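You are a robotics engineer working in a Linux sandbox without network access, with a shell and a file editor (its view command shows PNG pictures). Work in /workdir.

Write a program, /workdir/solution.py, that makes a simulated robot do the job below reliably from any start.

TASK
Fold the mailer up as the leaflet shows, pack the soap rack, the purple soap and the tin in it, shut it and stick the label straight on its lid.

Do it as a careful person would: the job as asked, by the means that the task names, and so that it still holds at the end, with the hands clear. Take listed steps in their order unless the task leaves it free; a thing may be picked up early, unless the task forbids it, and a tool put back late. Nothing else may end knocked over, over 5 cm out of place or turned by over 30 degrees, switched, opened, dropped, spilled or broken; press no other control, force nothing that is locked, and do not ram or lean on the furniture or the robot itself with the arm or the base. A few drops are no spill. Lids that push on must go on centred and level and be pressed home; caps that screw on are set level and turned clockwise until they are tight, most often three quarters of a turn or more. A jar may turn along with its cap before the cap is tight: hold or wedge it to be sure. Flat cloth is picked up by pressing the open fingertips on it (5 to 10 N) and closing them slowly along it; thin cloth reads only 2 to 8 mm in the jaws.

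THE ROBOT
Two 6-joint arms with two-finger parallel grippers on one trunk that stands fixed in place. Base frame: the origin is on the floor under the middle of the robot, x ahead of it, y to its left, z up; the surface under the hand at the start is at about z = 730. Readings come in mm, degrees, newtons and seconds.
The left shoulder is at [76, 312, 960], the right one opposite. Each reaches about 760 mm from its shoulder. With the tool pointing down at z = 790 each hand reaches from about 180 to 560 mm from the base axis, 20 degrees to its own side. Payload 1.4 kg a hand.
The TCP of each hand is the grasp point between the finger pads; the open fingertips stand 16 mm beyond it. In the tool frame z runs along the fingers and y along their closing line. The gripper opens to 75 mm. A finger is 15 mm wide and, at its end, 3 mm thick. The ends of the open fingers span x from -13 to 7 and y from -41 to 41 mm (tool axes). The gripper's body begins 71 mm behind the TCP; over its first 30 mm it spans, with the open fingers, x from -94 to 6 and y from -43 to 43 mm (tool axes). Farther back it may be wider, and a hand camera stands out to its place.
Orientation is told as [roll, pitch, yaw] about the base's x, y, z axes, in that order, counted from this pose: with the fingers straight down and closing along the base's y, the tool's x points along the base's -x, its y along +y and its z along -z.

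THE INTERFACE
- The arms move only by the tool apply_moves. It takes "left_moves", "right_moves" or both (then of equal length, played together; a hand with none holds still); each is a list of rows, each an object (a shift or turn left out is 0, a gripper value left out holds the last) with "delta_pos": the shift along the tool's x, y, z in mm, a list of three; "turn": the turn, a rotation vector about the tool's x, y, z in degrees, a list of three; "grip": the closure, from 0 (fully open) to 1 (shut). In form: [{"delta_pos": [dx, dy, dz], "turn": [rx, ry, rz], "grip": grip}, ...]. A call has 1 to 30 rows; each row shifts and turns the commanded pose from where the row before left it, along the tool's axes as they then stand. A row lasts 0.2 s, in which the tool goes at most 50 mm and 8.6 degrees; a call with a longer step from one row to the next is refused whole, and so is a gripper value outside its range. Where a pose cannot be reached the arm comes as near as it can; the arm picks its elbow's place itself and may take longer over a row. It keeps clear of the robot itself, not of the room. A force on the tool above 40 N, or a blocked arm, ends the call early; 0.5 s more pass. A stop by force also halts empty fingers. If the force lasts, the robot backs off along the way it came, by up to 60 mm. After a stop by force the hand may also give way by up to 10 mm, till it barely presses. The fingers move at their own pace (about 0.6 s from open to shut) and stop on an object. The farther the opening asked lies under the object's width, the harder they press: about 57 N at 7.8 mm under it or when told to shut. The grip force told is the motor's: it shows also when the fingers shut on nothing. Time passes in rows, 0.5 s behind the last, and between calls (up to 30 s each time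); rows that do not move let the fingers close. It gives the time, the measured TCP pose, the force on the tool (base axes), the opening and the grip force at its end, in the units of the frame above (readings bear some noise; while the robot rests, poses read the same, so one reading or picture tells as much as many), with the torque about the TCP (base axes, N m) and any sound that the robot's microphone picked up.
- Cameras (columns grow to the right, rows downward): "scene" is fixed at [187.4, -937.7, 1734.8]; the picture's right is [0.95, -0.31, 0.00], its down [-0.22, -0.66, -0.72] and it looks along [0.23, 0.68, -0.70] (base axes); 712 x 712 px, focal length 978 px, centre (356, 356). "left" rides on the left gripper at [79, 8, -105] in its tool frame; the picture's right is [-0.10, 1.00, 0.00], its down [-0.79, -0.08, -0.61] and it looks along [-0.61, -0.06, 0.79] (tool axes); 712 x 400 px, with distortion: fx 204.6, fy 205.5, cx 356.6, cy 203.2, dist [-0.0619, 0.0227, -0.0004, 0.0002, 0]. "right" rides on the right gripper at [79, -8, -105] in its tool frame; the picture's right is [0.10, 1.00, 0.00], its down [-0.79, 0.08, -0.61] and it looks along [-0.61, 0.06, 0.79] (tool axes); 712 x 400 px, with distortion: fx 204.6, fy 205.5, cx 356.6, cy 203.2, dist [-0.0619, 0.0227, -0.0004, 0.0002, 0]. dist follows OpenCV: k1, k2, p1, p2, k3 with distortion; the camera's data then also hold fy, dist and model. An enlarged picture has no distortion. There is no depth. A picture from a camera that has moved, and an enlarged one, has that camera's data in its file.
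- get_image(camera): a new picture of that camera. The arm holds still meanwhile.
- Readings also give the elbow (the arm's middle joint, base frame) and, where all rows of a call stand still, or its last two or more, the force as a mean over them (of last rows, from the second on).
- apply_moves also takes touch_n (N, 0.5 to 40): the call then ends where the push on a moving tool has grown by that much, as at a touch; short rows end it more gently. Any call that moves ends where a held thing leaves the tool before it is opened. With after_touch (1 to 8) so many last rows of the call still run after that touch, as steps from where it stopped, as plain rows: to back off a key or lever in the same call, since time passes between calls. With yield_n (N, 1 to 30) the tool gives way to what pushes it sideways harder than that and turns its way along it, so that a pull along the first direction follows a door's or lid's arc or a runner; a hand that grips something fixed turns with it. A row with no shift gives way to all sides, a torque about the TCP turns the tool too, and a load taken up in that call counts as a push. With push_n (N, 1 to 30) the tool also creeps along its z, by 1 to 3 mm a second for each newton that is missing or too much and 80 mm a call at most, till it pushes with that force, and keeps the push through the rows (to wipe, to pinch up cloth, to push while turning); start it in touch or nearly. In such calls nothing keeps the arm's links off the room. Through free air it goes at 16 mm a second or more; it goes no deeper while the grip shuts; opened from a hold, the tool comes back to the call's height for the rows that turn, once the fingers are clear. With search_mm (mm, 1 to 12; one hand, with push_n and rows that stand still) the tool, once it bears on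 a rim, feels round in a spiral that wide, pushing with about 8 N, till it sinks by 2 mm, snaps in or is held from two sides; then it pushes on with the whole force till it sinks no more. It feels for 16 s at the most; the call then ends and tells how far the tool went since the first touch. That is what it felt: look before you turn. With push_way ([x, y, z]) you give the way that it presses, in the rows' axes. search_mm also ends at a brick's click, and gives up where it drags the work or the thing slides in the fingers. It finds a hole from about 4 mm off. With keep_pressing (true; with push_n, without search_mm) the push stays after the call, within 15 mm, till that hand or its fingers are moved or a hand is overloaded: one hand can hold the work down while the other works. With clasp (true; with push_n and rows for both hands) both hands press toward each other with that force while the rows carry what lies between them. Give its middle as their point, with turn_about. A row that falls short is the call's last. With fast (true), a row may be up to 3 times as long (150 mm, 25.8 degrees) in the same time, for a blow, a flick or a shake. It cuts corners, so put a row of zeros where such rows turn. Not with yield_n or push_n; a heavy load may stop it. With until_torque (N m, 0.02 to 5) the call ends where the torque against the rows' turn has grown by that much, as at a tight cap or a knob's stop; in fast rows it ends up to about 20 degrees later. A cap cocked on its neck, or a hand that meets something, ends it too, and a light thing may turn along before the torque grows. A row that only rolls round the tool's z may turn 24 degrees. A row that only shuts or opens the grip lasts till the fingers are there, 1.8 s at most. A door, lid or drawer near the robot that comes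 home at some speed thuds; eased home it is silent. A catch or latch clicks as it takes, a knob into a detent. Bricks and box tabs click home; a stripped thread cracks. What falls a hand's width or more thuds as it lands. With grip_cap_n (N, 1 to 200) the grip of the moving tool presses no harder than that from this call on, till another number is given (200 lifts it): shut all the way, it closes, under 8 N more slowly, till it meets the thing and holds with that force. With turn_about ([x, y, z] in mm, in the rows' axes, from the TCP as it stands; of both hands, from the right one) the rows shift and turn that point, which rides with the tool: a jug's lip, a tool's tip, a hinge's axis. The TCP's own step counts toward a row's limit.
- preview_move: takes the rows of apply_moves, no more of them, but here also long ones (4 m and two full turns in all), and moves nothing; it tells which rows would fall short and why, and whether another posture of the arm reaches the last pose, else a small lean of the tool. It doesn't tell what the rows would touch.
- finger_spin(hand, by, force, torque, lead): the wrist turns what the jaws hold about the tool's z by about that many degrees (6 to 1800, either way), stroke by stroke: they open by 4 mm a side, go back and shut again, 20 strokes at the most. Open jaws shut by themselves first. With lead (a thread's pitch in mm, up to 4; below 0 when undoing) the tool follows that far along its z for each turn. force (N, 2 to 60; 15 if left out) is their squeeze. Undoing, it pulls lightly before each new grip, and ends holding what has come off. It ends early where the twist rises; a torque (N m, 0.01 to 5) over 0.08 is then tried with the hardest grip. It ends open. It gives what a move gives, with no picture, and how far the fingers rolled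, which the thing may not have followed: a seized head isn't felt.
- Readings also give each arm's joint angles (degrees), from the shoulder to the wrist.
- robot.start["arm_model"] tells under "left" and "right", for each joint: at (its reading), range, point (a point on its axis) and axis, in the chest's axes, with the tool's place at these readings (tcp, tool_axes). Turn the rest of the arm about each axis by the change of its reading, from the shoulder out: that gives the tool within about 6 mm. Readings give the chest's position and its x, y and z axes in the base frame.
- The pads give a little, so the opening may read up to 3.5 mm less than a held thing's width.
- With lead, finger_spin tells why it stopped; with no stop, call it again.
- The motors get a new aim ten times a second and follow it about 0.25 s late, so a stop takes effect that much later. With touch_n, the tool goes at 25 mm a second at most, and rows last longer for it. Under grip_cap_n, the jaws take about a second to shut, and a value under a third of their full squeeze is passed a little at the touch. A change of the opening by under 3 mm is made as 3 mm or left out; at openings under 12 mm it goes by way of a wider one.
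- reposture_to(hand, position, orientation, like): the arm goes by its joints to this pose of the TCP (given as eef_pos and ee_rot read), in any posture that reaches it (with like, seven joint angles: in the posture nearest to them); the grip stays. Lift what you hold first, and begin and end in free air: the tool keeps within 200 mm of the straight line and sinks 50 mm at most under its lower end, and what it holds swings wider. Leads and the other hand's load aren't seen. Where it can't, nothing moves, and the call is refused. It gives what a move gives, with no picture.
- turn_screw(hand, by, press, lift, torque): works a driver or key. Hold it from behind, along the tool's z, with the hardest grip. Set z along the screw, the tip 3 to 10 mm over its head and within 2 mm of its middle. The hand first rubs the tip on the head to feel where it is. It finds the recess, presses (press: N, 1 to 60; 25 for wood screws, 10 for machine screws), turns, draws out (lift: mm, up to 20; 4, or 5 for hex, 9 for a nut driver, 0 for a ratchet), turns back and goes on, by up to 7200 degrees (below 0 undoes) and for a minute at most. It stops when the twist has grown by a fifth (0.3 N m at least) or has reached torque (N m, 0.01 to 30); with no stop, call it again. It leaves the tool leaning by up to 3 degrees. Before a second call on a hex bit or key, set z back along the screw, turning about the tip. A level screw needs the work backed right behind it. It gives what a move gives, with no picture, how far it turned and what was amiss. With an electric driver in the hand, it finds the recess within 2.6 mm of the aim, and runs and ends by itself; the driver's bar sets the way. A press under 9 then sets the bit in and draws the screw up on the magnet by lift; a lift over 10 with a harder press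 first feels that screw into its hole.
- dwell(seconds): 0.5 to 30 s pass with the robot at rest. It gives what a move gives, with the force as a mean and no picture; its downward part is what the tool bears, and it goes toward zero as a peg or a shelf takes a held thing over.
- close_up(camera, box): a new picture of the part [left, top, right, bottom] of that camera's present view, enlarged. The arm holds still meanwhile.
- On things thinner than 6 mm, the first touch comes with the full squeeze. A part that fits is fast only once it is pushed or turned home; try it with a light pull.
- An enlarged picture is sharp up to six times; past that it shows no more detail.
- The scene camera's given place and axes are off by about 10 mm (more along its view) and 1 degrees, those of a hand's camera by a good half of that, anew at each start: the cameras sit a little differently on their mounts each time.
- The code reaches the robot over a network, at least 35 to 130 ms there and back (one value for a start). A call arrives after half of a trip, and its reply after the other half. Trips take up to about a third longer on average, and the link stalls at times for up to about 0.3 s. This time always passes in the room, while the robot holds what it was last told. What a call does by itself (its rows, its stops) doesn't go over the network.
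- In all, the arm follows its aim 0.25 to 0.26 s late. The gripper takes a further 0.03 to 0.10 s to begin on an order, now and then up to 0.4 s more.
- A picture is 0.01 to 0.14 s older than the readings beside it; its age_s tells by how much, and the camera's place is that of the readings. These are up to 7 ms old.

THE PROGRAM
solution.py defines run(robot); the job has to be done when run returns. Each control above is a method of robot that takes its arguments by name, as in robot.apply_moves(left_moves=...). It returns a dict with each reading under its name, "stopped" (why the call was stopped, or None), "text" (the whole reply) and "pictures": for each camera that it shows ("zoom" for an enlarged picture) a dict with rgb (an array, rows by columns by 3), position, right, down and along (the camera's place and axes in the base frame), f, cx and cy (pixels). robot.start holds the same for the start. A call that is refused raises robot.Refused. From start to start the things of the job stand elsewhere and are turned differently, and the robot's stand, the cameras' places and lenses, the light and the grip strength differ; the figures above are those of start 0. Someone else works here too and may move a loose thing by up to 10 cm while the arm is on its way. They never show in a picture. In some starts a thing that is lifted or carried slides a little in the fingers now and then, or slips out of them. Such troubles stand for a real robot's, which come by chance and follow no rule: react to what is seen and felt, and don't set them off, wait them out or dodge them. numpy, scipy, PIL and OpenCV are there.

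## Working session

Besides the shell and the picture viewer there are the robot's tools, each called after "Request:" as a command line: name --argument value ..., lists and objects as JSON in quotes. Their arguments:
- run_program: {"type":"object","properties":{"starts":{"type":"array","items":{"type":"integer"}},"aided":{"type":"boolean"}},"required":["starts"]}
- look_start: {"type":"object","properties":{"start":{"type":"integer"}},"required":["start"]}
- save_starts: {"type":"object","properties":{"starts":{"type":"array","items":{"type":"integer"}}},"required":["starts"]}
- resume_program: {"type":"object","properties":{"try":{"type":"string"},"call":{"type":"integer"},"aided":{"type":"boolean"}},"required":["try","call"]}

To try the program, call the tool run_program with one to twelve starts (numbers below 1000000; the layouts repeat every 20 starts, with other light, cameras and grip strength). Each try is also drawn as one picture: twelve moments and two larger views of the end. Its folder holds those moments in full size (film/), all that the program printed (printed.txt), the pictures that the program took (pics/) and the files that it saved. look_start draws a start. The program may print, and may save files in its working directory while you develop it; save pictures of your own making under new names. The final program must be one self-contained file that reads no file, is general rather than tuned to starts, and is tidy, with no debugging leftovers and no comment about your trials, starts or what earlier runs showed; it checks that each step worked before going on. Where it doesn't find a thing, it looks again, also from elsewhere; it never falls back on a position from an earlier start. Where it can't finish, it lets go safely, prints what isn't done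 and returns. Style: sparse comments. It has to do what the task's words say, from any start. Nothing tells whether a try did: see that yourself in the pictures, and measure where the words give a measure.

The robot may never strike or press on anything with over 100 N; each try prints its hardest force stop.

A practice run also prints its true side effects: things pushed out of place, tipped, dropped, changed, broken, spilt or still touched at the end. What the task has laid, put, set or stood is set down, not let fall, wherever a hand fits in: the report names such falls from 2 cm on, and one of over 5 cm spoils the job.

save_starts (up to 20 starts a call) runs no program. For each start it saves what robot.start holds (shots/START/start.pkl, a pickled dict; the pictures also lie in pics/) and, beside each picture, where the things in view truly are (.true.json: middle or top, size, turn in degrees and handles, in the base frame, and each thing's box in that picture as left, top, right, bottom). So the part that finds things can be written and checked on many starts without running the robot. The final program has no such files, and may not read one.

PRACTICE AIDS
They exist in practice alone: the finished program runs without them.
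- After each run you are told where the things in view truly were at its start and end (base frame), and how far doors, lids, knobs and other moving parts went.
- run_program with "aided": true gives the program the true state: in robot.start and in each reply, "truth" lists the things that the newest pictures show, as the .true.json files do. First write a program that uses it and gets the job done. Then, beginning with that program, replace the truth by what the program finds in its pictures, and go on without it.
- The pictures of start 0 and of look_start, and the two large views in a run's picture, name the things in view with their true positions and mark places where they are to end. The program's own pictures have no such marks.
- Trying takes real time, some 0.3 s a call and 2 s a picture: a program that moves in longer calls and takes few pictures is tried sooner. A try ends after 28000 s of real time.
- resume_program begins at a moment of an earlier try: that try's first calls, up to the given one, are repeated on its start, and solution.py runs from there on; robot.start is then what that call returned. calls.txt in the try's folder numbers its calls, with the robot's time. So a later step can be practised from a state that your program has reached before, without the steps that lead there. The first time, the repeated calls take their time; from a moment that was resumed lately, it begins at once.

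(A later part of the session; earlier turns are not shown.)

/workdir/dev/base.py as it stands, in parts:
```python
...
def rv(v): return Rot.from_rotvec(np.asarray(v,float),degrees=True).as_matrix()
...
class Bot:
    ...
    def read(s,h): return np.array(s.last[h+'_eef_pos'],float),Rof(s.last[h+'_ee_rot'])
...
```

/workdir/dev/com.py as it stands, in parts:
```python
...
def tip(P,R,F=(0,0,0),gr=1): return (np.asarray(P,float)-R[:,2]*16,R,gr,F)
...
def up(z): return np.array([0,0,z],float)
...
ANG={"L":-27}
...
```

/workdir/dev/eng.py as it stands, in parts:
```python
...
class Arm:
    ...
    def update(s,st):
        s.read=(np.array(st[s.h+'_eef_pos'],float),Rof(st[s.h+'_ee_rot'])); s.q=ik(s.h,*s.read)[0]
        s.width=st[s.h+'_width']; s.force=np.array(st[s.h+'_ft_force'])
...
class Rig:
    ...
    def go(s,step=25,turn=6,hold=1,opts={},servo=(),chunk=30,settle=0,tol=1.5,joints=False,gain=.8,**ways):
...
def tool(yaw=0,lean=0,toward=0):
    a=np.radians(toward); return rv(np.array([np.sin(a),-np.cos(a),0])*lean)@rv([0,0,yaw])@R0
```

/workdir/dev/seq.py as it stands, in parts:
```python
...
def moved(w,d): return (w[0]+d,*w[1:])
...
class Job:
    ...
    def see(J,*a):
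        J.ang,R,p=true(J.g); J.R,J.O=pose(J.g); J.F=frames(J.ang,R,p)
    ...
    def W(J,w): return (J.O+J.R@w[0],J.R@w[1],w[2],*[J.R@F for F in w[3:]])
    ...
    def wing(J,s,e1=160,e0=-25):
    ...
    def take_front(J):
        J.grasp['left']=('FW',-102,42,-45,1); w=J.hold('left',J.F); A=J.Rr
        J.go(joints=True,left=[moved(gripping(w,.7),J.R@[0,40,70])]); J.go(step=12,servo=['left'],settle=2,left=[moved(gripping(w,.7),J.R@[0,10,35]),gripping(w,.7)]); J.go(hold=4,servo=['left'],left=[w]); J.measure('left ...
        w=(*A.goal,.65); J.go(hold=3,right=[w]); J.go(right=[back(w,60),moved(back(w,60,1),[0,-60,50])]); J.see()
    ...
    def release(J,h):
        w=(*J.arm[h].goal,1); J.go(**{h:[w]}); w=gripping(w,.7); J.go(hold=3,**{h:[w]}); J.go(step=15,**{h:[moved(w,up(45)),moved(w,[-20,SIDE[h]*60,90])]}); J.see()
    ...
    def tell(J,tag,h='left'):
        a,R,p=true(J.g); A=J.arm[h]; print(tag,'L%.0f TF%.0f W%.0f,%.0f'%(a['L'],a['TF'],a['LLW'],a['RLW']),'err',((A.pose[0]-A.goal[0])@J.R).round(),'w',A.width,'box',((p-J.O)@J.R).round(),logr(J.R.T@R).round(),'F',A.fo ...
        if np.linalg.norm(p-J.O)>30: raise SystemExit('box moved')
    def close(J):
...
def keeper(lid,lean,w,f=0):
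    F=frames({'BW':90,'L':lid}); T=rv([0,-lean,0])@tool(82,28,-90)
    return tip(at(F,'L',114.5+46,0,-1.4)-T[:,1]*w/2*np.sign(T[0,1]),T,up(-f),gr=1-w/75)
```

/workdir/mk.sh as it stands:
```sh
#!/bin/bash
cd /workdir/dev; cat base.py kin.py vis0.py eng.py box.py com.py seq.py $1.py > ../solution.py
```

```bash
cd /workdir && cat dev/seq.py
```

```text
TABLE=730.
HAND={1:'left',-1:'right'}
def touch(P,n,R):
    """Fingertip point at which the closed fingers just touch P from the side that n points to."""
    return P-n*(FINGER[FINGER[:,2]>-8]@R.T@n).min()
def back(w,d,grip=None): return (w[0]-w[1][:,2]*d,w[1],w[2] if grip is None else grip)
def moved(w,d): return (w[0]+d,*w[1:])
def pushing(w,F): return (*w[:3],F)
def gripping(w,grip): return (w[0],w[1],grip,*w[3:])
def blend(keys,t):
    keys=np.array(keys,float); return np.array([np.interp(t,np.arange(len(keys)),k) for k in keys.T])
AIR=[(8,0,0,4,432,-62,880,34,26,13),(35,30,15,6,402,-85,840,24,20,3),(90,35,5,4,365,-94,830,17,-7,0),(151,34,0,3,335,-94,830,10,-33,0),
     (90,60,0,6,365,-85,840,17,0,0),(72,105,-15,5,355,-94,850,11,17,-2),(62,157,-43,7,355,-95,850,7,37,-2),(88,86,-38,-9,369,-95,840,21,-2,0)]
def conf(t):
    k=blend(AIR,t); return frames(dict(zip(('FW','BW','L','LLW'),k)),rv([0,0,k[7]])@rv([0,k[8],0])@rv([k[9],0,0]),k[4:7])
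class Job:
    def __init__(J,robot):
        J.r=robot; J.g,J.L,J.Rr,_=setup(robot); J.arm=J.g.arm; J.go=J.g.go; J.say=J.g.say; J.edge=273; J.holder='right'
        J.grasp={'left':('LLW',160,107,-96,-1),'right':('FW',-100,-45,32,1)}; J.see()
    def see(J,*a):
        J.ang,R,p=true(J.g); J.R,J.O=pose(J.g); J.F=frames(J.ang,R,p)
    def measure(J,h):
        n,*_,flip=J.grasp[h]; J.see(); p,z=local(J.F,n,J.arm[h]); J.grasp[h]=(n,p[0],p[1],np.degrees(np.arctan2(z[1],z[0])),flip); print(h,p,z,J.arm[h].width)
    def snap(J,tag,*cams):
        d={'read':{k:v for k,v in J.g.last.items() if k!='pictures'},'pics':{c:J.r.get_image(camera=c)['pictures'][c] for c in cams},'true':true(J.g)}
        pickle.dump(d,open('%s.pkl'%tag,'wb'))
    def hold(J,h,F): return (*pinch(F,*J.grasp[h]),1)
    def B(J,x,y,z): return J.O+J.R@[x,y,z]
    def drag(J):
        def both(R,O,X,Y,z,F=(0,0,0)): return {HAND[s]:[tip(O+R@[X,s*Y,z],R@tool(0,30,0),F)] for s in HAND}
        J.go(**both(J.R,J.O,68,135,70)); J.go(servo=SIDE,settle=2,**both(J.R,J.O,68,135,16))
        J.go(step=5,servo=SIDE,**both(J.R,J.O,68,135,3,(0,0,-3)))
        yaw=logr(J.R)[2]; end=np.array([J.edge+40,-80,TABLE]); way={h:[] for h in SIDE}
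        for u in np.linspace(0,1,7):
            for h,w in both(rv([0,0,yaw*(1-u)]),J.O+(end-J.O)*u,55,127,3,(-2,0,-3)).items(): way[h]+=w
        J.go(step=10,turn=3,servo=SIDE,**way); J.say('drag')
        J.go(step=15,**both(np.eye(3),end,66,135,45)); J.see()
    def seesaw(J):
        T=tool(90,10,180); W=J.B(-98,-25,2.8); piv=np.array([J.edge,0,TABLE]); M=rv([0,-18,0])
        F=frames({},M@J.R,piv+M@(J.O-piv)); G=at(F,'LLW',160,104)+up(2); TL=pinch(frames({'LLW':26},M@J.R),'LLW',0,0,-98,-1)[1]
        out=-TL[:,2]*[1,1,0]*85
        J.go(right=[tip(W+up(50),T),tip(W+up(10),T)],left=[(G+out+up(50),TL,0),(G+out,TL,0)])
        J.go(step=4,servo=['right'],settle=2,right=[tip(piv+rv([0,-a,0])@(W-piv),T) for a in (0,9,18)]); J.say('tipped'); J.snap('tipped','left','scene')
        J.go(step=10,servo=['left'],settle=2,left=[(G,TL,0)]); J.go(hold=4,servo=['left'],left=[(G,TL,1)])
        J.go(right=[tip(W+up(60),T),tip(W+[40,-130,150],T)]); J.measure('left'); J.snap('wing','left')
    def hand_over(J):
        F=conf(0); w=J.hold('right',F); L=J.L; sag=F['FW'][0][:,2]*-21
        J.go(joints=True,right=[moved(back(w,70,0),[0,-60,0])])
        J.go(step=12,turn=4,left=[(L.goal[0]+[30,0,40],rv([0,12,0])@L.goal[1],1),J.hold('left',F)])
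        J.go(right=[moved(back(w,70,0),sag)]); J.see(); J.snap('air','right','left','scene')
        print('sag',((at(J.F,'FW',-100,-45)-w[0])@F['FW'][0]).round())
        J.go(step=10,right=[moved(gripping(w,0),sag)]); J.go(hold=4,right=[moved(w,sag)]); J.go(step=8,right=[w]); J.measure('right'); J.snap('front','right')
    def walls(J):
        for a,b in ((0,1),(1,3),(3,6),(6,7)):
            Fs=[conf(t) for t in np.linspace(a,b,(b-a)*6+1)[1:]]
            J.go(step=15,turn=7,hold=0,chunk=3,settle=3,servo=SIDE,**{h:[J.hold(h,F) for F in Fs] for h in SIDE}); J.say(b)
            if b in (3,6): J.g.last=J.r.dwell(seconds=5); J.see(); print('   ',{k:J.ang[k] for k in ('FW','BW','L','LLW')}); J.snap('bend%d'%b,'right','left')
        J.measure('right'); w=J.hold('left',conf(7)); J.go(hold=3,servo=['left'],left=[gripping(w,0)]); J.go(left=[back(w,70,0),moved(back(w,130,1),up(30))])
        J.set_down('right',(400,-70))
    def set_down(J,h,xy):
        w=J.hold(h,frames({'FW':88,'LOW':90,'ROW':90},np.eye(3),np.array([*xy,TABLE])))
        J.go(step=12,turn=4,servo=[h],settle=2,**{h:[moved(w,up(20))]}); J.go(step=5,servo=[h],**{h:[w,pushing(w,(0,0,-9))]}); J.see(); J.say('down')
    def track(J):
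        h=J.holder; p,R=J.arm[h].pose; q,T=pinch(frames({'FW':89.5}),*J.grasp[h]); M=R@T.T
        J.R=rv([0,0,np.degrees(np.arctan2(M[1,0]-M[0,1],M[0,0]+M[1,1]))]); J.O=np.array([*(p-J.R@q)[:2],TABLE])
    def W(J,w): return (J.O+J.R@w[0],J.R@w[1],w[2],*[J.R@F for F in w[3:]])
    def sweep(J,h,n,state,place,e1,e=-10,wait=2):
        """Push flap n round its crease, always along its normal and just hard enough to keep it moving."""
        A=J.arm[h]; f=1; log=''
        for _ in range(30):
            aim=min(e+18,e1); J.go(hold=0,step=20,turn=8,servo=[h],gain=0,**{h:[J.W(pushing(place(aim),state((e+aim)/2)[n][0][:,2]*f))]}); J.track()
            p,R=A.pose; Q=(p+(FINGER+[0,0,16])@R.T-J.O)@J.R; got=pressed(state(e),n,Q)
            if got is None: log+=' OFF'; break
            e+=got; J.ang,Rt,pt=true(J.g); Ft=frames(J.ang,Rt,pt); tp=((p+R[:,2]*16-Ft[n][1])@Ft[n][0]).round()
            log+=' %d/%d/%.1f(%d,%d,%d|%d)'%(e,J.ang[n],f,*tp,J.ang['L' if 'LW' in n else n[1]+'W'])
            if e>e1-5: break
            f=np.clip(f+np.clip(aim-e-4,-16,16)*.075,0,9)
        print(n,log); J.g.last=J.r.dwell(seconds=wait); J.say(n,[h]); print('   track',(J.O-pose(J.g)[1]).round(),logr(J.R@pose(J.g)[0].T).round(1))
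    def ear(J,s,end):
        h=HAND[s]; wall='FB'[end>0]+'W'; n=h[0].upper()+wall[0]+'E'; loose=end>0 and s>0; J.track()
        state=lambda e:frames({wall:np.interp(e,(90,150),(82,72)) if loose else 89,n:e})
        def P(e):
            F=state(e); N=F[n][0][:,2]; T=tool(72*s,32,s*(np.interp(e,(0,150),(-5,22 if end>0 else 10))*end-90))
            return tip(touch(at(F,n,end*(45.5+(18 if end>0 else 34)),s*108,-1.4),-N,T),T)
        W=lambda e:J.W(P(e))
        J.go(joints=end<0,**{h:[moved(W(-30),J.R@[0,s*60,70])]}); J.go(servo=[h],settle=2,**{h:[W(-30)]})
        J.sweep(h,n,state,P,152)
        J.go(step=10,**{h:[W(125),W(100),W(75),moved(W(75),J.R@[0,s*50,55])]}); J.say('rest',[]); J.see()
    def lock_back(J):
        ex=J.R[:,0]; w=(*J.Rr.goal,1); T=J.R@tool(60,55,-100); b0=J.ang['BW']-6
        P=lambda b,y,d:tip(np.maximum(at(frames({'BW':b,'L':-27},J.R,J.O),'L',138,y,-d),[0,-999,TABLE+40]),T)
        J.go(joints=True,left=[moved(P(b0,165,30),up(40))]); J.go(left=[P(b0,165,30)]); J.go(step=12,left=[P(b0,62,22)]); J.say('under')
        J.go(step=8,servo=['left'],left=[P(b,62,10) for b in np.linspace(b0,90,4)]); J.say('pushed')
        for f in (2,4,6):
            J.go(hold=3,left=[pushing(P(90,62,10),-ex*f)],right=[pushing(w,ex*f+up(-9))]); J.see(); J.say('lock%d'%f)
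            if J.ang['BW']>87: break
        J.go(step=12,left=[P(90,62,10),P(90,62,30),P(90,120,35)],right=[pushing(w,up(-9))]); J.say('rest',[]); J.see()
    def seat(J,s):
        h=HAND[s]; T=J.R@tool(s*70,36,-90*s); top=tip(J.B(0,s*60,68.5),T)
        J.go(**{h:[moved(top,up(35))]}); J.go(servo=[h],settle=2,**{h:[moved(top,up(10))]}); J.go(step=5,hold=2,servo=[h],gain=0,**{h:[top,pushing(top,(0,0,-10))]}); J.say('press',[h])
        J.go(step=10,**{h:[top,moved(top,up(30))]}); J.say('seated',[]); J.see()
    def flap(J):
        J.grasp['right']=('TF',246,-40,135,1); L0=J.ang['L']
        P=lambda **k:J.hold('right',frames({**J.ang,**k},J.R,J.O)); a=P()
        J.go(joints=True,right=[back(a,70,0)]); J.go(step=15,servo=['right'],right=[gripping(a,0)]); J.go(hold=4,servo=['right'],right=[a]); J.measure('right')
        J.go(step=15,turn=7,hold=0,chunk=4,settle=2,servo=['right'],right=[P(L=np.interp(u,(0,.2,1),(L0,L0,-70)),TF=146*u) for u in np.linspace(0,1,13)[1:]]); J.say('flap',['right'])
        J.g.last=J.r.dwell(seconds=3); b=P(L=-45,TF=85); J.go(step=15,turn=7,right=[P(L=-62,TF=118),b]); J.measure('right')
        J.go(hold=3,right=[gripping(b,.5)]); J.go(right=[back(b,70,.5)]); J.say('rest',[]); J.see()
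    def wing(J,s,e1=160,e0=-25):
        h=HAND[s]; n=h[0].upper()+'LW'; lid=J.ang['L']; J.track()
        state=lambda e:frames({'BW':90,'L':np.interp(e,(-10,20,70,100,150),(lid,.6*lid,.6*lid,.6*lid-5,.6*lid-18)),n:e})
        def P(e):
            k=lambda *v:np.interp(e,(0,30,60,85,120,150),v); T=tool(s*k(30,30,30,30,35,40),k(58,52,44,42,44,48),-s*k(100,72,45,35,40,45))
            return tip(against(state(e),n,162,s*k(108,108,108,112,114,114),T),T)
        W=lambda e:J.W(P(e))
        (s<0 or e0>0) and J.go(joints=True,**{h:[moved(W(e0),J.R@[0,s*70,30])]}); J.go(servo=[h],settle=2,**{h:[W(e0)]})
        J.sweep(h,n,state,P,e1,e0+15,5)
        J.go(step=10,**{h:[W(125),W(100),W(75),moved(W(75),J.R@[0,s*60,40])]}); J.say('rest',[]); J.see()
    def take_front(J):
        J.grasp['left']=('FW',-102,42,-45,1); w=J.hold('left',J.F); A=J.Rr
        J.go(joints=True,left=[moved(gripping(w,.7),J.R@[0,40,70])]); J.go(step=12,servo=['left'],settle=2,left=[moved(gripping(w,.7),J.R@[0,10,35]),gripping(w,.7)]); J.go(hold=4,servo=['left'],left=[w]); J.measure('left'); J.holder='left'
        w=(*A.goal,.65); J.go(hold=3,right=[w]); J.go(right=[back(w,60),moved(back(w,60,1),[0,-60,50])]); J.see()
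    def need(J,**k):
        if J.g.bad: raise SystemExit('BAD reach')
        J.see(); bad={n:J.ang[n] for n,v in k.items() if J.ang.get(n,v)<v}
        if bad: raise SystemExit('BAD %s'%bad)
    def side(J,s):
        h,o=HAND[s],HAND[-s]; A=J.arm[o]; W=lambda *a,**k:wall_pose(J.R,J.O,s,*a,**k)
        flat=(*A.goal,1); piv=J.B(0,-s*(228 if s>0 else 85),0); M=rv(J.R@[s*(12 if s>0 else 16),0,0])
        J.go(**{h:[W(200,150,0,40,0),W(260,130,0,55,0)]}); J.go(step=10,**{o:[(piv+M@(flat[0]-piv),M@flat[1],1)],h:[W(260,60,0,55,0)]})
        J.go(step=10,**{h:[W(200,48,0,58,0)]}); J.go(step=8,**{o:[flat,pushing(flat,(0,0,-10))],h:[W(190,58,0,58,0)]}); J.see(); J.say('under',[])
        opts=dict(step=8,turn=4,hold=0,chunk=3,settle=1,servo=[h])
        J.go(**opts,**{h:[W(*k) for k in ((165,80,0,58,0),(125,105,0,58,5),(85,112,10,55,10),(60,105,40,48,15),(45,78,49,35,22),(46,60,44,25,25))]}); J.say('over',[h])
        J.go(step=6,turn=4,servo=[h],**{h:[W(*k) for k in ((44,48,44,12,24),(42,34,45,6,22),(42,23,45,2,22))]}); J.say('deep',[h])
        J.go(step=5,hold=2,servo=[h],opts=dict(grip_cap_n=200),**{h:[W(*k) for k in ((53,22,33,0,22),(63,22,23,0,22),(72,22,13,0,22))]}); J.say('in',[h]); print(J.arm[h].width)
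        shut=gripping(W(75,22,9.5,0,22),1); J.go(hold=5,servo=[h],opts=dict(grip_cap_n=6),**{h:[shut]})
        J.go(hold=2,servo=[h],**{h:[pushing(shut,(0,0,-16))]}); J.say('push',[h]); print(J.arm[h].width)
        J.go(**{h:[shut]}); J.go(hold=2,opts=dict(grip_cap_n=200),**{h:[W(70,22,20,0,22)]}); J.go(**{h:[W(70,95,20,0,22)]}); J.see()
    def grab_side(J,s):
        h,o=HAND[s],HAND[-s]; W=lambda *a,**k:wall_pose(J.R,J.O,s,*a,**k); A=J.arm[o]
        J.go(**{h:[W(66,100,28,0,26)]}); J.go(step=12,servo=[h],settle=2,**{h:[W(66,38,28,0,26)]}); J.go(hold=4,servo=[h],**{h:[gripping(W(75,38,9.5,0,26),1)]}); print('grab',J.arm[h].width)
        w=(*A.goal,.65); J.go(hold=3,**{o:[w]}); J.go(**{o:[back(w,60),moved(back(w,60,1),[0,-s*60,50])]}); J.see()
    def carry(J,h,xy,yaw):
        A=J.arm[h]; p,R=A.pose; M=rv([0,0,yaw])@J.R.T; w=(np.array([*xy,TABLE])+M@(p-J.O),M@R,1)
        J.go(step=12,turn=4,servo=[h],settle=2,**{h:[(p+up(20),R,1),moved(w,up(20))]}); J.go(step=5,servo=[h],**{h:[w,pushing(w,(0,0,-9))]}); J.see(); J.say('carried',[h])
    def release(J,h):
        w=(*J.arm[h].goal,1); J.go(**{h:[w]}); w=gripping(w,.7); J.go(hold=3,**{h:[w]}); J.go(step=15,**{h:[moved(w,up(45)),moved(w,[-20,SIDE[h]*60,90])]}); J.see()
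    def pack(J,item,level):
        c=np.array(item['centre']); yaw=(item['yaw']+180)%180-180 if item['name']!='tin' else -80; wide=item['size'][1]; M=rv([0,0,yaw]); T=tool(0,27,0)
        a=tip([c[0],c[1],745]+M@[5,0,0],M@T,gr=1-(wide+20)/75)
        J.go(joints=True,left=[moved(a,up(90))]); J.go(servo=['left'],settle=2,left=[moved(a,up(22))]); J.go(step=8,servo=['left'],left=[a]); a=gripping(a,1)
        J.go(hold=6,servo=['left'],gain=0,opts=dict(grip_cap_n=15),left=[a]); print(item['name'],J.L.width)
        P=lambda x,y,z:J.W(tip([x+5,y,z+3],T))
        J.go(step=15,left=[moved(a,up(60))]); J.go(joints=True,left=[P(-30,150,110)]); J.go(left=[P(-30,0,100),P(0,0,90)]); J.see(); J.go(servo=['left'],settle=2,left=[P(0,0,78)])
        J.go(step=8,chunk=4,servo=['left'],settle=2,left=[P(0,0,55),P(3,0,level+6)]); J.go(step=3,hold=2,servo=['left'],gain=0,left=[P(3,0,level-1)]); J.say('in',['left'])
        g=1-(wide+7)/75; J.go(hold=3,servo=['left'],gain=0,opts=dict(grip_cap_n=200),left=[gripping(P(3,0,level),g)]); J.go(step=12,left=[gripping(w,g) for w in (P(2,0,level+20),P(-15,0,90),P(-35,0,110))]); J.see()
        print([((np.array(x['centre'])-J.O)@J.R).round().tolist()+[x['yaw'],x['tilt']] for x in J.g.last['truth'] if x['name']==item['name']])
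    def tell(J,tag,h='left'):
        a,R,p=true(J.g); A=J.arm[h]; print(tag,'L%.0f TF%.0f W%.0f,%.0f'%(a['L'],a['TF'],a['LLW'],a['RLW']),'err',((A.pose[0]-A.goal[0])@J.R).round(),'w',A.width,'box',((p-J.O)@J.R).round(),logr(J.R.T@R).round(),'F',A.force.round())
        if np.linalg.norm(p-J.O)>30: raise SystemExit('box moved')
    def close(J):
        L0,F0=J.ang['L'],J.ang['TF']; P=lambda *a,**k:J.W(lid_pose(*a,**k))
        J.go(left=[J.W(tip([-45,130,200],tool(50,27,-50),gr=.05)),moved(P(L0,F0-20,48,20,1),J.R@[0,110,0])])
        J.go(servo=['left'],settle=2,left=[P(L0,F0-15,48,20,1)]); J.tell('over')
        for k in ((L0,92,48,20,1,1.5),(-24,104,48,8,1,2.5),(-17,120,46,0,1,4),(-17,120,46,0,0,4),(0,116,46,0,0,4),(15,116,45,0,0,4),(30,118,44,5,0,4),(42,124,42,12,0,4),(50,127,41,18,0,4),(58,127,40,22,0,4)):
            J.go(step=8,hold=1,servo=['left'],gain=.4,left=[P(*k)]); J.tell(k)
        for k in ((59,16,52,5),(60,8,64,6),(61,0,75,7),(72,0,75,7),(82,0,75,7),(91,0,75,9),(91,0,75,15)):
            J.go(step=8,hold=1,left=[J.W(keeper(*k))]); J.tell(k)
        w=J.W(keeper(91,0,75)); J.go(step=8,left=[w,moved(w,up(40))]); J.tell('shut')
def lid_pose(lid,flap,r,tilt,wide=0,f=0):
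    """Front fingertip on the tuck flap r from its crease, the rear one behind the lid."""
    F=frames({'BW':90,'L':lid,'TF':flap}); C=at(F,'TF',202.5+r,0,-1.4); ridge=at(F,'L',203.5,0,-1.4)-C; M=rv([0,-tilt,0]); u,n=M[:,0],F['L'][0][:,2]
    w=72 if wide else max(ridge@u,ridge@n/(u@n)); return tip(C+u*w/2,M@tool(82,28,-90),up(-f),gr=1-w/75)
def keeper(lid,lean,w,f=0):
    F=frames({'BW':90,'L':lid}); T=rv([0,-lean,0])@tool(82,28,-90)
    return tip(at(F,'L',114.5+46,0,-1.4)-T[:,1]*w/2*np.sign(T[0,1]),T,up(-f),gr=1-w/75)
```

```bash
cd /workdir && cat dev/e38.py dev/e41.py dev/t.py dev/ld.py dev/mont.py; tail -40 runs/054_start1/printed.txt; ls runs/054_start1 runs/054_start1/film
```

```text
ITEMS=[dict(name='soap rack',centre=[564,272,750],size=[76,50,16],yaw=-83),dict(name='purple soap',centre=[397,243,750],size=[68,46,17],yaw=-76),dict(name='tin',centre=[480,258,750],size=[50,50,17],yaw=-90)]
def run(robot):
    J=Job(robot); J.L.grip=1; J.go(left=[(*J.L.goal,1,(0,0,-9))]); J.grasp['left']=('FW',-102,42,-45,1); J.holder='left'; J.measure('left'); ANG.update(L=-38); J.see(); print(J.ang)
    try:
        J.Rr.grip=1; J.wing(-1); J.need(RLW=70); J.release('left'); J.say('released')
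        for it,lv in zip(ITEMS,(3,19,36)): J.pack(it,lv)
    except SystemExit as e: print(e)
def run(robot):
    J=Job(robot); ANG.update(L=-37,TF=82,BW=89.3); J.see()
    try:
        J.go(left=[J.W(tip([-45,30,160],tool(0,27,0))),J.W(tip([-20,170,170],tool(30,44,-45)))])
        J.grasp['right']=('FW',-104,-42,45,-1); w=J.hold('right',J.F)
        J.go(joints=True,right=[moved(gripping(w,.7),J.R@[0,-40,70])]); J.go(step=12,servo=['right'],settle=2,right=[moved(gripping(w,.7),J.R@[0,-10,35]),gripping(w,.7)]); J.go(hold=4,servo=['right'],right=[w]); J.measure('right'); J.go(right=[pushing(w,(0,0,-9))]); J.holder='right'
        J.wing(1,160,50); J.release('right'); J.go(right=[moved(J.Rr.goal+(1,),[20,-100,0])]); J.close()
    except SystemExit as e: print(e)
exec(open('/workdir/dev/ld.py').read())
exec(open('/workdir/dev/seq.py').read().split('AIR=')[0])
BOX={k:90 for k in 'FW BW LFE LBE LOW LWT LIW RFE RBE ROW RWT RIW'.split()}
def hgap(a,b):
    hs=sorted([a,b],key=lambda x:x[0]); return gap(ik(*hs[0][:3])[0],ik(*hs[1][:3])[0],hs[0][3],hs[1][3])[0]
def test(s,head,flip,L0,L1,cy,yaw=0,verbose=False,TF=0,e1=148):
    h=HAND[s]; n=h[0].upper()+'LW'; O=np.array([400,cy,730.]); R=rv([0,0,yaw]); worst=(99,'')
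    o=(HAND[-s],*wall_pose(R,O,-s,75,38,9.5,0,26)[:2],9.5)
    for u in np.linspace(0,1,6):
        F=frames({**BOX,'L':L0+(L1-L0)*u,n:e1*u,'TF':TF},R,O); p,T=pinch(F,n,168,s*113,-s*head,flip)
        c=chk(h,p,T,2.8); cl=clear(h,p,T,2.8,F,30); gp=hgap((h,p,T,2.8),o)
        v=min([(c[0],'reach'),(c[2],'table'),(gp-15,'gap'),(c[1],'body')]+[(x,k) for k,x in cl.items()])
        if verbose: print(round(e1*u),c,cl,round(gp))
        if v[0]<worst[0]: worst=(round(v[0]),'%s@%d'%(v[1],e1*u))
    return worst
if __name__=='__main__':
  for s,cy in ((-1,40),):
    res=[(test(s,head,flip,-27,L1,cy),head,flip,L1) for head in (105,120,135,150) for flip in (1,-1) for L1 in (0,-27,-55,-80)]
    res.sort(key=lambda x:-x[0][0]); [print('  ',x) for x in res[:8]]
    test(s,res[0][1],res[0][2],-27,res[0][3],cy,verbose=True)
import sys
for f in ('base','kin','vis0','eng','com','col'): exec(open('/workdir/dev/%s.py'%f).read())
np.set_printoptions(suppress=True,linewidth=200,precision=1)
def chk(h,p,R,w=0):
    q,m=ik(h,p,R); S,k=spheres(h,q,w); sel=k>=2
    a,b=S[sel,0]-165,S[sel,2]-885; body=(np.hypot(np.maximum(a,0),np.maximum(b,0))+np.minimum(np.maximum(a,b),0)-RAD[k[sel]]).min()
    F=finger_pts(w,8)@R.T+p; pl=np.array([(x,y,z) for x in(-96,8) for y in(-43,43) for z in(-62,-85)])@R.T+p
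    A=np.r_[F,pl]; over=A[:,0]>271; tz=A[over,2].min() if over.any() else 999
    s2=(k>=2)&(k!=6)&(k!=7)&(k!=8); tz2=(S[s2,2]-RAD[k[s2]]).min()
    return round(float(m),1),round(body),round(float(tz-730),1),round(tz2-730),q.round()
exec(open('/workdir/dev/box.py').read())
def hand_pts(h,p,R,w):
    q,m=ik(h,p,R); S,k=spheres(h,q,w); sel=(k>=1)&(k!=6)&(k!=7)&(k!=8)
    pl=np.array([(x,y,z) for x in np.linspace(-96,8,11) for y in np.linspace(-43,43,9) for z in(-62,-85)])
    A=np.r_[finger_pts(w,4),pl]@R.T+p
    return np.r_[A,S[sel]],np.r_[np.zeros(len(A)),RAD[k[sel]]]
def pdist(P,poly):
    poly=np.array(poly,float); a=poly; b=np.roll(poly,-1,0); d=b-a
    t=np.clip(((P[:,None,:2]-a)*d).sum(2)/(d*d).sum(1),0,1); e=np.linalg.norm(P[:,None,:2]-a-t[...,None]*d,axis=2).min(1)
    x,y=P[:,0:1],P[:,1:2]; ins=((((a[:,1]>y)!=(b[:,1]>y))&(x<a[:,0]+(y-a[:,1])*d[:,0]/np.where(d[:,1]==0,1e-9,d[:,1]))).sum(1)%2)==1
    return ins,e
def clear(h,p,R,w,F,lim=12):
    P,r=hand_pts(h,p,R,w); out={}
    for n,(Rn,pn) in F.items():
        if w>0 and abs((p-pn)@Rn[:,2])<1.5 and abs(R[:,1]@Rn[:,2])>.99: continue
        Q=(P-pn)@Rn; ins,e=pdist(Q,PANELS[n][3]); dz=np.abs(Q[:,2])-1.4
        d=np.where(ins,dz,np.hypot(e,np.maximum(dz,0)))-r; m=d.min()
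        near=ins&(np.abs(Q[:,2])<2.5+r)
        if m<0 and near.any():
            m=-min((Q[ins,2]+r[ins]).max()+1.4,(-Q[ins,2]+r[ins]).max()+1.4,(e+r)[near].max())
        if m<lim: out[n]=round(float(m))
    return out
def draw(name,scenes,size=330,span=520,ctr=(390,-55,810)):
    rows=[]
    for F,hands in scenes:
        ims=[]
        for U in (np.array([[0,-1,0],[-1,0,0]]),np.array([[0,-1,0],[0,0,-1]]),np.array([[1,0,0],[0,0,-1]])):
            im=np.full((size,size,3),255,'u1'); pr=lambda X:(((np.array(X,float)-ctr)@U.T)*size/span+size/2).round().astype(int)
            if U[1,2]: y=int(pr([0,0,730])[1]); cv2.line(im,(0,y),(size,y),(150,150,150))
            for (h,p,R,w) in hands:
                P,r=hand_pts(h,p,R,w); c=(255,150,150) if h=='left' else (150,150,255)
                for u,rr in zip(pr(P),r): cv2.circle(im,tuple(map(int,u)),int(rr*size/span),c,1)
            for n in F: cv2.polylines(im,[pr([at(F,n,x,y) for x,y in PANELS[n][3]])],True,(0,70,120),1)
            cv2.rectangle(im,(0,0),(size-1,size-1),(0,0,0)); ims.append(im)
        rows.append(np.hstack(ims))
    cv2.imwrite('/workdir/v/'+name+'.png',np.vstack(rows))
def rep(tag,F,*hands,lim=8):
    t=str(tag)
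    for h,p,R,w in hands:
        c=chk(h,p,R,w); t+=' | %s m%.0f b%d z%.0f,%d %s'%(h[0],c[0],c[1],c[2],c[3],' '.join('%s%d'%kv for kv in clear(h,p,R,w,F,lim).items()))
    if len(hands)==2:
        hs=sorted(hands,key=lambda x:x[0]); t+=' | gap %.0f'%gap(ik(*hs[0][:3])[0],ik(*hs[1][:3])[0],hs[0][3],hs[1][3])[0]
    print(t)
def H(h,P,R,w=0): return (h,np.asarray(P,float)-R[:,2]*16,R,w)
import sys,cv2,numpy as np
x0,y0,x1,y1=map(int,sys.argv[1].split(',')); k=float(sys.argv[2])
ims=[cv2.resize(cv2.imread(f)[y0:y1,x0:x1],None,fx=k,fy=k,interpolation=cv2.INTER_CUBIC) for f in sys.argv[3:]]
n=min(len(ims),max(1,1250//ims[0].shape[1])); ims+=[ims[0]*0]*(-len(ims)%n)
cv2.imwrite('/workdir/v/m.png',np.vstack([np.hstack(ims[i:i+n]) for i in range(0,len(ims),n)]))
right [-104.9  -40.    -1.1] [0.7  0.71 0.  ] 2.6
LLW  94/92/1.0(150,128,-4|-36) 109/105/0.0(156,119,-4|-36) 126/121/0.0(158,115,-3|-36) 146/140/0.0(162,112,-1|-37) 159/152/0.0(161,112,-2|-42)
520 LLW  l err[2,5,1] F[-6,4,2] [395.0, 42.0, 731.0] -14.0 0 LLW154 FW90 L-42 TF82 RWT94 RIW85 ROW90 LWT88 BW89 LIW91 LOW90 
   track [-2. -1.  0.] [ 0.   0.  -0.3]
525 rest  [395.0, 42.0, 732.0] -14.0 0 FW90 RWT94 RIW85 ROW90 BW89 LLW91 RLW82 LFE89 LIW91 LWT88 L-37 
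over L-37 TF82 W91,82 err [0. 1. 1.] w 71.0 box [ 0.  0. -0.] [0. 0. 0.] F [ 8. -4.  1.]
(-36.8, 92, 48, 20, 1, 1.5) L-35 TF99 W91,82 err [-2.  1. -4.] w 71.0 box [ 0.  0. -0.] [0. 0. 0.] F [ 8. -3.  1.]
(-24, 104, 48, 8, 1, 2.5) L-22 TF111 W91,82 err [-0.  3. -5.] w 70.8 box [ 0.  0. -0.] [0. 0. 0.] F [-9.  2. -0.]
(-17, 120, 46, 0, 1, 4) L-20 TF132 W91,82 err [-2.  5. -9.] w 71.0 box [ 0.  0. -0.] [0. 0. 0.] F [-9.  2.  2.]
(-17, 120, 46, 0, 0, 4) L-19 TF130 W91,82 err [ 0.  3. -6.] w 47.0 box [ 0.  0. -0.] [0. 0. 0.] F [10. -2.  2.]
(0, 116, 46, 0, 0, 4) L-3 TF124 W91,82 err [ 0.  2. -2.] w 43.2 box [ 0.  0. -0.] [0. 0. 0.] F [ 8. -1.  1.]
(15, 116, 45, 0, 0, 4) L10 TF123 W91,82 err [1. 1. 0.] w 43.2 box [ 0.  0. -0.] [0. 0. 0.] F [ 8. -1.  1.]
(30, 118, 44, 5, 0, 4) L23 TF123 W91,84 err [0. 1. 4.] w 43.5 box [-1. -0. -0.] [0. 0. 0.] F [ 6. -1.  2.]
(42, 124, 42, 12, 0, 4) L24 TF133 W91,85 err [3. 0. 7.] w 42.9 box [-2. -0. -0.] [0. 0. 0.] F [6. 0. 2.]
(50, 127, 41, 18, 0, 4) L25 TF139 W91,85 err [ 3. -2. 10.] w 40.0 box [-6. -1.  1.] [ 0.  0. -3.] F [ 5. -1.  6.]
(58, 127, 40, 22, 0, 4) L26 TF140 W94,86 err [ 4. -3. 16.] w 39.7 box [-7. -2.  1.] [ 0.  0. -5.] F [ 2.  2. 12.]
(59, 16, 52, 5) L24 TF129 W91,85 err [11. -2.  5.] w 52.2 box [-8.  0. -0.] [ 0.  0. -7.] F [-3. -2.  5.]
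(60, 8, 64, 6) L16 TF96 W90,82 err [ 9.  1. -2.] w 64.4 box [-19.   2.   1.] [  0.   0. -10.] F [-4. -0.  4.]
(61, 0, 75, 7) L12 TF102 W90,82 err [ 5.  5. -9.] w 75.1 box [-29.   5.  -0.] [  0.   0. -11.] F [-6. -0.  3.]
(72, 0, 75, 7) L14 TF104 W90,82 err [ 8.  3. -3.] w 75.1 box [-31.   5.   1.] [  0.   0. -11.] F [ 3.  1. 10.]
box moved
runs/054_start1:
calls.txt
film
film.png
printed.txt
solution.py

runs/054_start1/film:
00_489s.png
01_489s.png
02_520s.png
03_520s.png
04_520s.png
05_520s.png
06_549s.png
07_549s.png
08_549s.png
09_549s.png
10_556s.png
11_556s.png
```

View /workdir/start0/pics/000_scene.png

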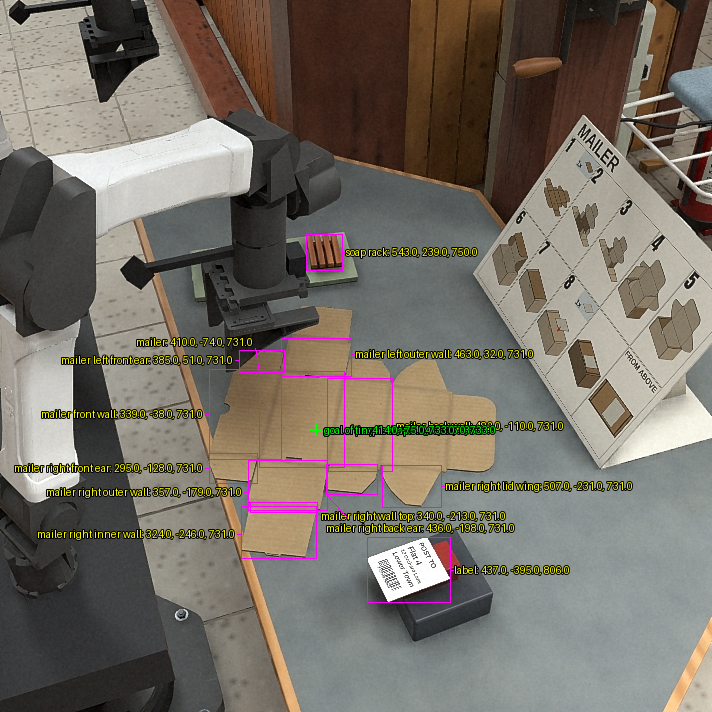

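```bash
cd /workdir && sed -n '311,345p' runs/054_start1/calls.txt | cut -c1-150
```

```text
311 491.7 s apply_moves
312 492.5 s reposture_to
313 493.2 s reposture_to
314 496.2 s apply_moves
315 500.9 s apply_moves
316 503.2 s apply_moves
317 504.1 s apply_moves
318 504.9 s apply_moves
319 506.4 s apply_moves
320 507.8 s apply_moves
321 509.1 s apply_moves
322 510.7 s apply_moves
323 511.6 s apply_moves
324 512.6 s apply_moves
325 513.3 s apply_moves
326 514.1 s apply_moves
327 514.8 s apply_moves
328 520.4 s dwell
329 524.6 s apply_moves
330 525.9 s apply_moves
331 527.5 s apply_moves
332 530.1 s apply_moves
333 531.8 s apply_moves
334 535.1 s apply_moves
335 536.9 s apply_moves
336 537.8 s apply_moves
337 539.2 s apply_moves
338 540.8 s apply_moves
339 542.1 s apply_moves
340 543.3 s apply_moves
341 544.8 s apply_moves
342 546.2 s apply_moves
343 547.6 s apply_moves
344 548.7 s apply_moves
345 549.9 s apply_moves
```

```bash
cd /workdir && cat > dev/e42.py <<'E'
def run(robot):
    J=Job(robot); ANG.update(L=-37,TF=82,BW=89.3); J.see(); J.L.grip=1; J.Rr.grip=1
    try:
        J.take_front(); J.go(left=[(*J.L.goal,1,(0,0,-9))])
        J.wing(-1,160,50); J.release('left'); J.go(right=[moved(J.Rr.goal+(1,),[0,-60,0])]); J.close()
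    except SystemExit as e: print(e)
E
./mk.sh e42
```

```text
(no output)
```

Request:
resume_program --try "054_start1" --call 329 --aided true

```text
start 1: the program ran to its end; ended at 602 s after 43 calls; force stops 0; side effects: sp box lid is still touched; picture: runs/055_start1/film.png
truly, at the start (base frame, mm): mailer middle [452.0, -55.0, 731.0], turned -89.0 degrees; soap rack middle [564.0, 272.0, 750.0], turned -83.0 degrees; mailer inside top [456.0, -55.0, 733.0], turned -89.0 degrees; purple soap middle [397.0, 243.0, 750.0], turned -76.0 degrees; tin middle [480.0, 258.0, 750.0], turned -90.0 degrees; label middle [453.0, -390.0, 806.0], turned -90.0 degrees; mailer right front ear middle [375.0, -157.0, 731.0], turned to -0.0 degrees (shut 90.0, open 0.0); mailer front wall middle [372.0, -57.0, 731.0], turned to -0.0 degrees (shut 90.0, open 0.0); mailer right outer wall middle [454.0, -173.0, 731.0], turned to -0.0 degrees (shut 90.0, open 0.0); mailer right wall top middle [455.0, -211.0, 731.0], turned to -0.0 degrees (shut 90.0, open 0.0); mailer left front ear middle [371.0, 43.0, 731.0], turned to -0.0 degrees (shut 90.0, open 0.0); mailer right inner wall middle [456.0, -248.0, 731.0], turned to -0.0 degrees (shut 90.0, open 0.0); mailer right back ear middle [532.0, -154.0, 731.0], turned to 0.0 degrees (shut 90.0, open 0.0); mailer back wall middle [532.0, -54.0, 731.0], turned to -0.0 degrees (shut 90.0, open 0.0); mailer left outer wall middle [449.0, 63.0, 731.0], turned to -0.0 degrees (shut 90.0, open 0.0); mailer left wall top middle [449.0, 100.0, 731.0], turned to 0.0 degrees (shut 90.0, open 0.0)
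truly, at the end (base frame, mm): mailer middle [366.0, 49.0, 731.0], turned -106.0 degrees; soap rack middle [371.0, 48.0, 741.0], turned -16.0 degrees; mailer inside top [370.0, 48.0, 733.0], turned -106.0 degrees; purple soap middle [373.0, 47.0, 757.0], turned -16.0 degrees; tin middle [371.0, 49.0, 774.0], turned -26.0 degrees; label middle [453.0, -390.0, 806.0], turned -90.0 degrees; mailer tuck flap middle [361.0, 51.0, 882.0], turned to 85.7 degrees (shut 90.0, open 0.0); mailer lid middle [399.0, 39.0, 843.0], turned to 11.2 degrees (shut 90.0, open 0.0); mailer left lid wing middle [396.0, 115.0, 837.0], turned to 90.8 degrees (shut 90.0, open 0.0); mailer left wall top middle [388.0, 126.0, 801.0], turned to 88.4 degrees (shut 90.0, open 0.0); mailer right lid wing middle [356.0, -24.0, 837.0], turned to 87.7 degrees (shut 90.0, open 0.0); mailer front wall middle [322.0, 62.0, 766.0], turned to 90.3 degrees (shut 90.0, open 0.0); mailer back wall middle [409.0, 37.0, 766.0], turned to 91.0 degrees (shut 90.0, open 0.0); mailer left inner wall middle [387.0, 122.0, 767.0], turned to 91.0 degrees (shut 90.0, open 0.0); mailer right wall top middle [343.0, -28.0, 800.0], turned to 94.5 degrees (shut 90.0, open 0.0); mailer left outer wall middle [389.0, 129.0, 766.0], turned to 89.6 degrees (shut 90.0, open 0.0)
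truly, parts that move: mailer right front ear turns from 90 (shut) to 0 (open) degrees: -0 at the start, -0 to -0 on the way, -0 at the end; mailer front wall turns from 90 (shut) to 0 (open) degrees: -0 at the start, -0 to 90.3 on the way, 90.3 at the end; mailer right outer wall turns from 90 (shut) to 0 (open) degrees: -0 at the start, -0 to 89.6 on the way, 89.6 at the end; mailer right wall top turns from 90 (shut) to 0 (open) degrees: -0 at the start, -0 to 94.6 on the way, 94.5 at the end; mailer left front ear turns from 90 (shut) to 0 (open) degrees: -0 at the start, -0 to 89.4 on the way, 89.4 at the end; mailer right inner wall turns from 90 (shut) to 0 (open) degrees: -0 at the start, -0 to 84.9 on the way, 84.9 at the end; mailer right back ear turns from 90 (shut) to 0 (open) degrees: 0 at the start, 0 to 0 on the way, 0 at the end; mailer back wall turns from 90 (shut) to 0 (open) degrees: -0 at the start, -0 to 91.1 on the way, 91 at the end
left [-102.4   41.1   -0.5] [ 0.7  -0.71  0.  ] 2.6
RLW  99/96/1.0(158,-131,-3|-36) 116/111/0.0(151,-121,-4|-38) 135/129/0.0(154,-116,-3|-38) 155/146/0.0(155,-117,-2|-41)
555 RLW  r err[-4,-1,-2] F[-6,-2,2] [397.0, 41.0, 731.0] -14.0 0 RLW148 LFE89 FW90 L-42 LWT88 LIW91 LOW90 TF82 RWT94 BW89 RIW85 
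   track [-2.  2.  0.] [ 0.  0. -0.]
559 rest  [397.0, 41.0, 731.0] -14.0 0 LFE89 FW90 LWT88 LIW91 LOW90 BW89 RLW88 LLW91 RIW85 RWT94 L-37 
over L-37 TF82 W91,88 err [-0.  0.  0.] w 71.3 box [ 0.  0. -0.] [0. 0. 0.] F [ 4. -2.  0.]
(np.float64(-36.8), 92, 48, 20, 1, 1.5) L-35 TF100 W91,88 err [-3.  0. -5.] w 71.3 box [ 0.  0. -0.] [0. 0. 0.] F [ 8. -2.  1.]
(-24, 104, 48, 8, 1, 2.5) L-21 TF112 W91,88 err [-0.  3. -6.] w 71.3 box [ 0.  0. -0.] [0. 0. 0.] F [-7.  2. -0.]
(-17, 120, 46, 0, 1, 4) L-19 TF131 W91,88 err [-4.  4. -9.] w 71.3 box [ 0.  0. -0.] [0. 0. 0.] F [-9.  2.  0.]
(-17, 120, 46, 0, 0, 4) L-19 TF132 W91,88 err [ 0.  3. -7.] w 46.4 box [ 0.  0. -0.] [0. 0. 0.] F [ 9. -3.  1.]
(0, 116, 46, 0, 0, 4) L-3 TF124 W91,88 err [ 1.  2. -2.] w 43.5 box [ 0.  0. -0.] [0. 0. 0.] F [ 8. -2.  1.]
(15, 116, 45, 0, 0, 4) L10 TF122 W91,88 err [1. 2. 1.] w 43.5 box [ 0.  0. -0.] [0. 0. 0.] F [ 7. -1.  0.]
(30, 118, 44, 5, 0, 4) L25 TF122 W91,88 err [-1.  1.  3.] w 43.5 box [ 0.  0. -0.] [0. 0. 0.] F [ 7. -0.  2.]
(42, 124, 42, 12, 0, 4) L34 TF128 W91,88 err [-2.  1.  3.] w 42.9 box [ 0.  0. -0.] [0. 0. 0.] F [6. 0. 2.]
(50, 127, 41, 18, 0, 4) L41 TF133 W91,88 err [-1.  0.  4.] w 40.3 box [-1.  1. -0.] [0. 0. 0.] F [4. 0. 3.]
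(58, 127, 40, 22, 0, 4) L46 TF134 W91,88 err [0. 0. 5.] w 40.9 box [-1.  1. -0.] [0. 0. 0.] F [4. 2. 4.]
(59, 16, 52, 5) L39 TF128 W91,88 err [8. 0. 2.] w 52.2 box [-2.  1. -0.] [0. 0. 0.] F [-3. -0.  5.]
(60, 8, 64, 6) L30 TF124 W91,88 err [10.  2. -0.] w 62.6 box [-11.   3.   1.] [0. 0. 0.] F [-3.  1.  4.]
(61, 0, 75, 7) L16 TF100 W91,88 err [ 9.  5. -7.] w 75.1 box [-20.   3.  -0.] [ 0.  0. -1.] F [-5.  1.  5.]
(72, 0, 75, 7) L18 TF108 W91,88 err [12.  3. -2.] w 75.1 box [-20.   3.  -0.] [ 0.  0. -1.] F [ 4.  0. 10.]
(82, 0, 75, 7) L20 TF108 W91,88 err [15.  3.  5.] w 75.1 box [-20.   3.   1.] [ 0.  0. -1.] F [ 2.  2. 13.]
(91, 0, 75, 9) L27 TF108 W91,88 err [19.  3.  9.] w 75.1 box [-20.   3.   4.] [ 0.  5. -1.] F [-0.  2. 15.]
(91, 0, 75, 15) L32 TF108 W91,88 err [21.  3.  6.] w 75.1 box [-21.   3.   7.] [ 0.  9. -1.] F [ 0.  0. 18.]
shut L11 TF86 W91,88 err [ 3. -0.  1.] w 75.1 box [-32.   0.  -0.] [ 0.  0. -2.] F [ 1.  2. -4.]
box moved
```

```bash
cd /workdir && python3 - <<'E'
s=open('dev/seq.py').read()
a=s.index("        for k in ((59,16,52,5)"); b=s.index("def lid_pose")
s=s[:a]+'''        for k in ((2,88,18,41,6),(-6,86,14,44,6),(-14,82,14,47,6),(-18,76,14,47,6),(-18,71,14,47,8),(-18,71,14,47,14)):
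            J.go(step=5,hold=1,servo=['left'],gain=.4,left=[J.W(keeper(*k))]); J.tell(k)
        J.g.last=J.r.dwell(seconds=3); J.go(step=8,left=[J.W(keeper(-18,71,14,47)),J.W(keeper(-18,120,14,47))]); J.tell('shut')
'''+s[b:]
a=s.index("def keeper")
s=s[:a]+'''def keeper(x,z,tilt,w,f=0):
    """Rear fingertip at (x, z) on the lid."""
    M=rv([0,-tilt,0]); return tip(np.array([x,0,z])-M[:,0]*w/2,M@tool(82,28,-90),up(-f),gr=1-w/75)
'''
open('dev/seq.py','w').write(s)
E
sed -n '330,375p' runs/055_start1/calls.txt | tr '\n' ' '
cat > dev/e43.py <<'E'
def run(robot):
    J=Job(robot); ANG.update(L=-37,TF=82,BW=89.3); J.see(); J.Rr.grip=1
    try: J.close()
    except SystemExit as e: print(e)
E
./mk.sh e43
```

```text
330 525.4 s reposture_to 331 526.1 s reposture_to 332 530.9 s apply_moves 333 533.3 s apply_moves 334 535.1 s apply_moves 335 536.4 s apply_moves 336 538.6 s apply_moves 337 540.0 s apply_moves 338 544.6 s apply_moves 339 546.1 s apply_moves 340 547.3 s apply_moves 341 548.2 s apply_moves 342 549.1 s apply_moves 343 549.9 s apply_moves 344 555.4 s dwell 345 559.4 s apply_moves 346 560.8 s apply_moves 347 562.5 s apply_moves 348 565.1 s apply_moves 349 566.5 s apply_moves 350 573.1 s apply_moves 351 573.8 s apply_moves 352 575.6 s apply_moves 353 576.5 s apply_moves 354 577.3 s apply_moves 355 578.6 s apply_moves 356 580.4 s apply_moves 357 581.9 s apply_moves 358 583.1 s apply_moves 359 584.7 s apply_moves 360 586.0 s apply_moves 361 587.4 s apply_moves 362 588.5 s apply_moves 363 589.7 s apply_moves 364 590.9 s apply_moves 365 592.0 s apply_moves 366 593.7 s apply_moves 367 594.8 s apply_moves 368 596.0 s apply_moves 369 597.2 s apply_moves 370 598.1 s apply_moves 371 599.3 s apply_moves 372 601.9 s apply_moves 
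```

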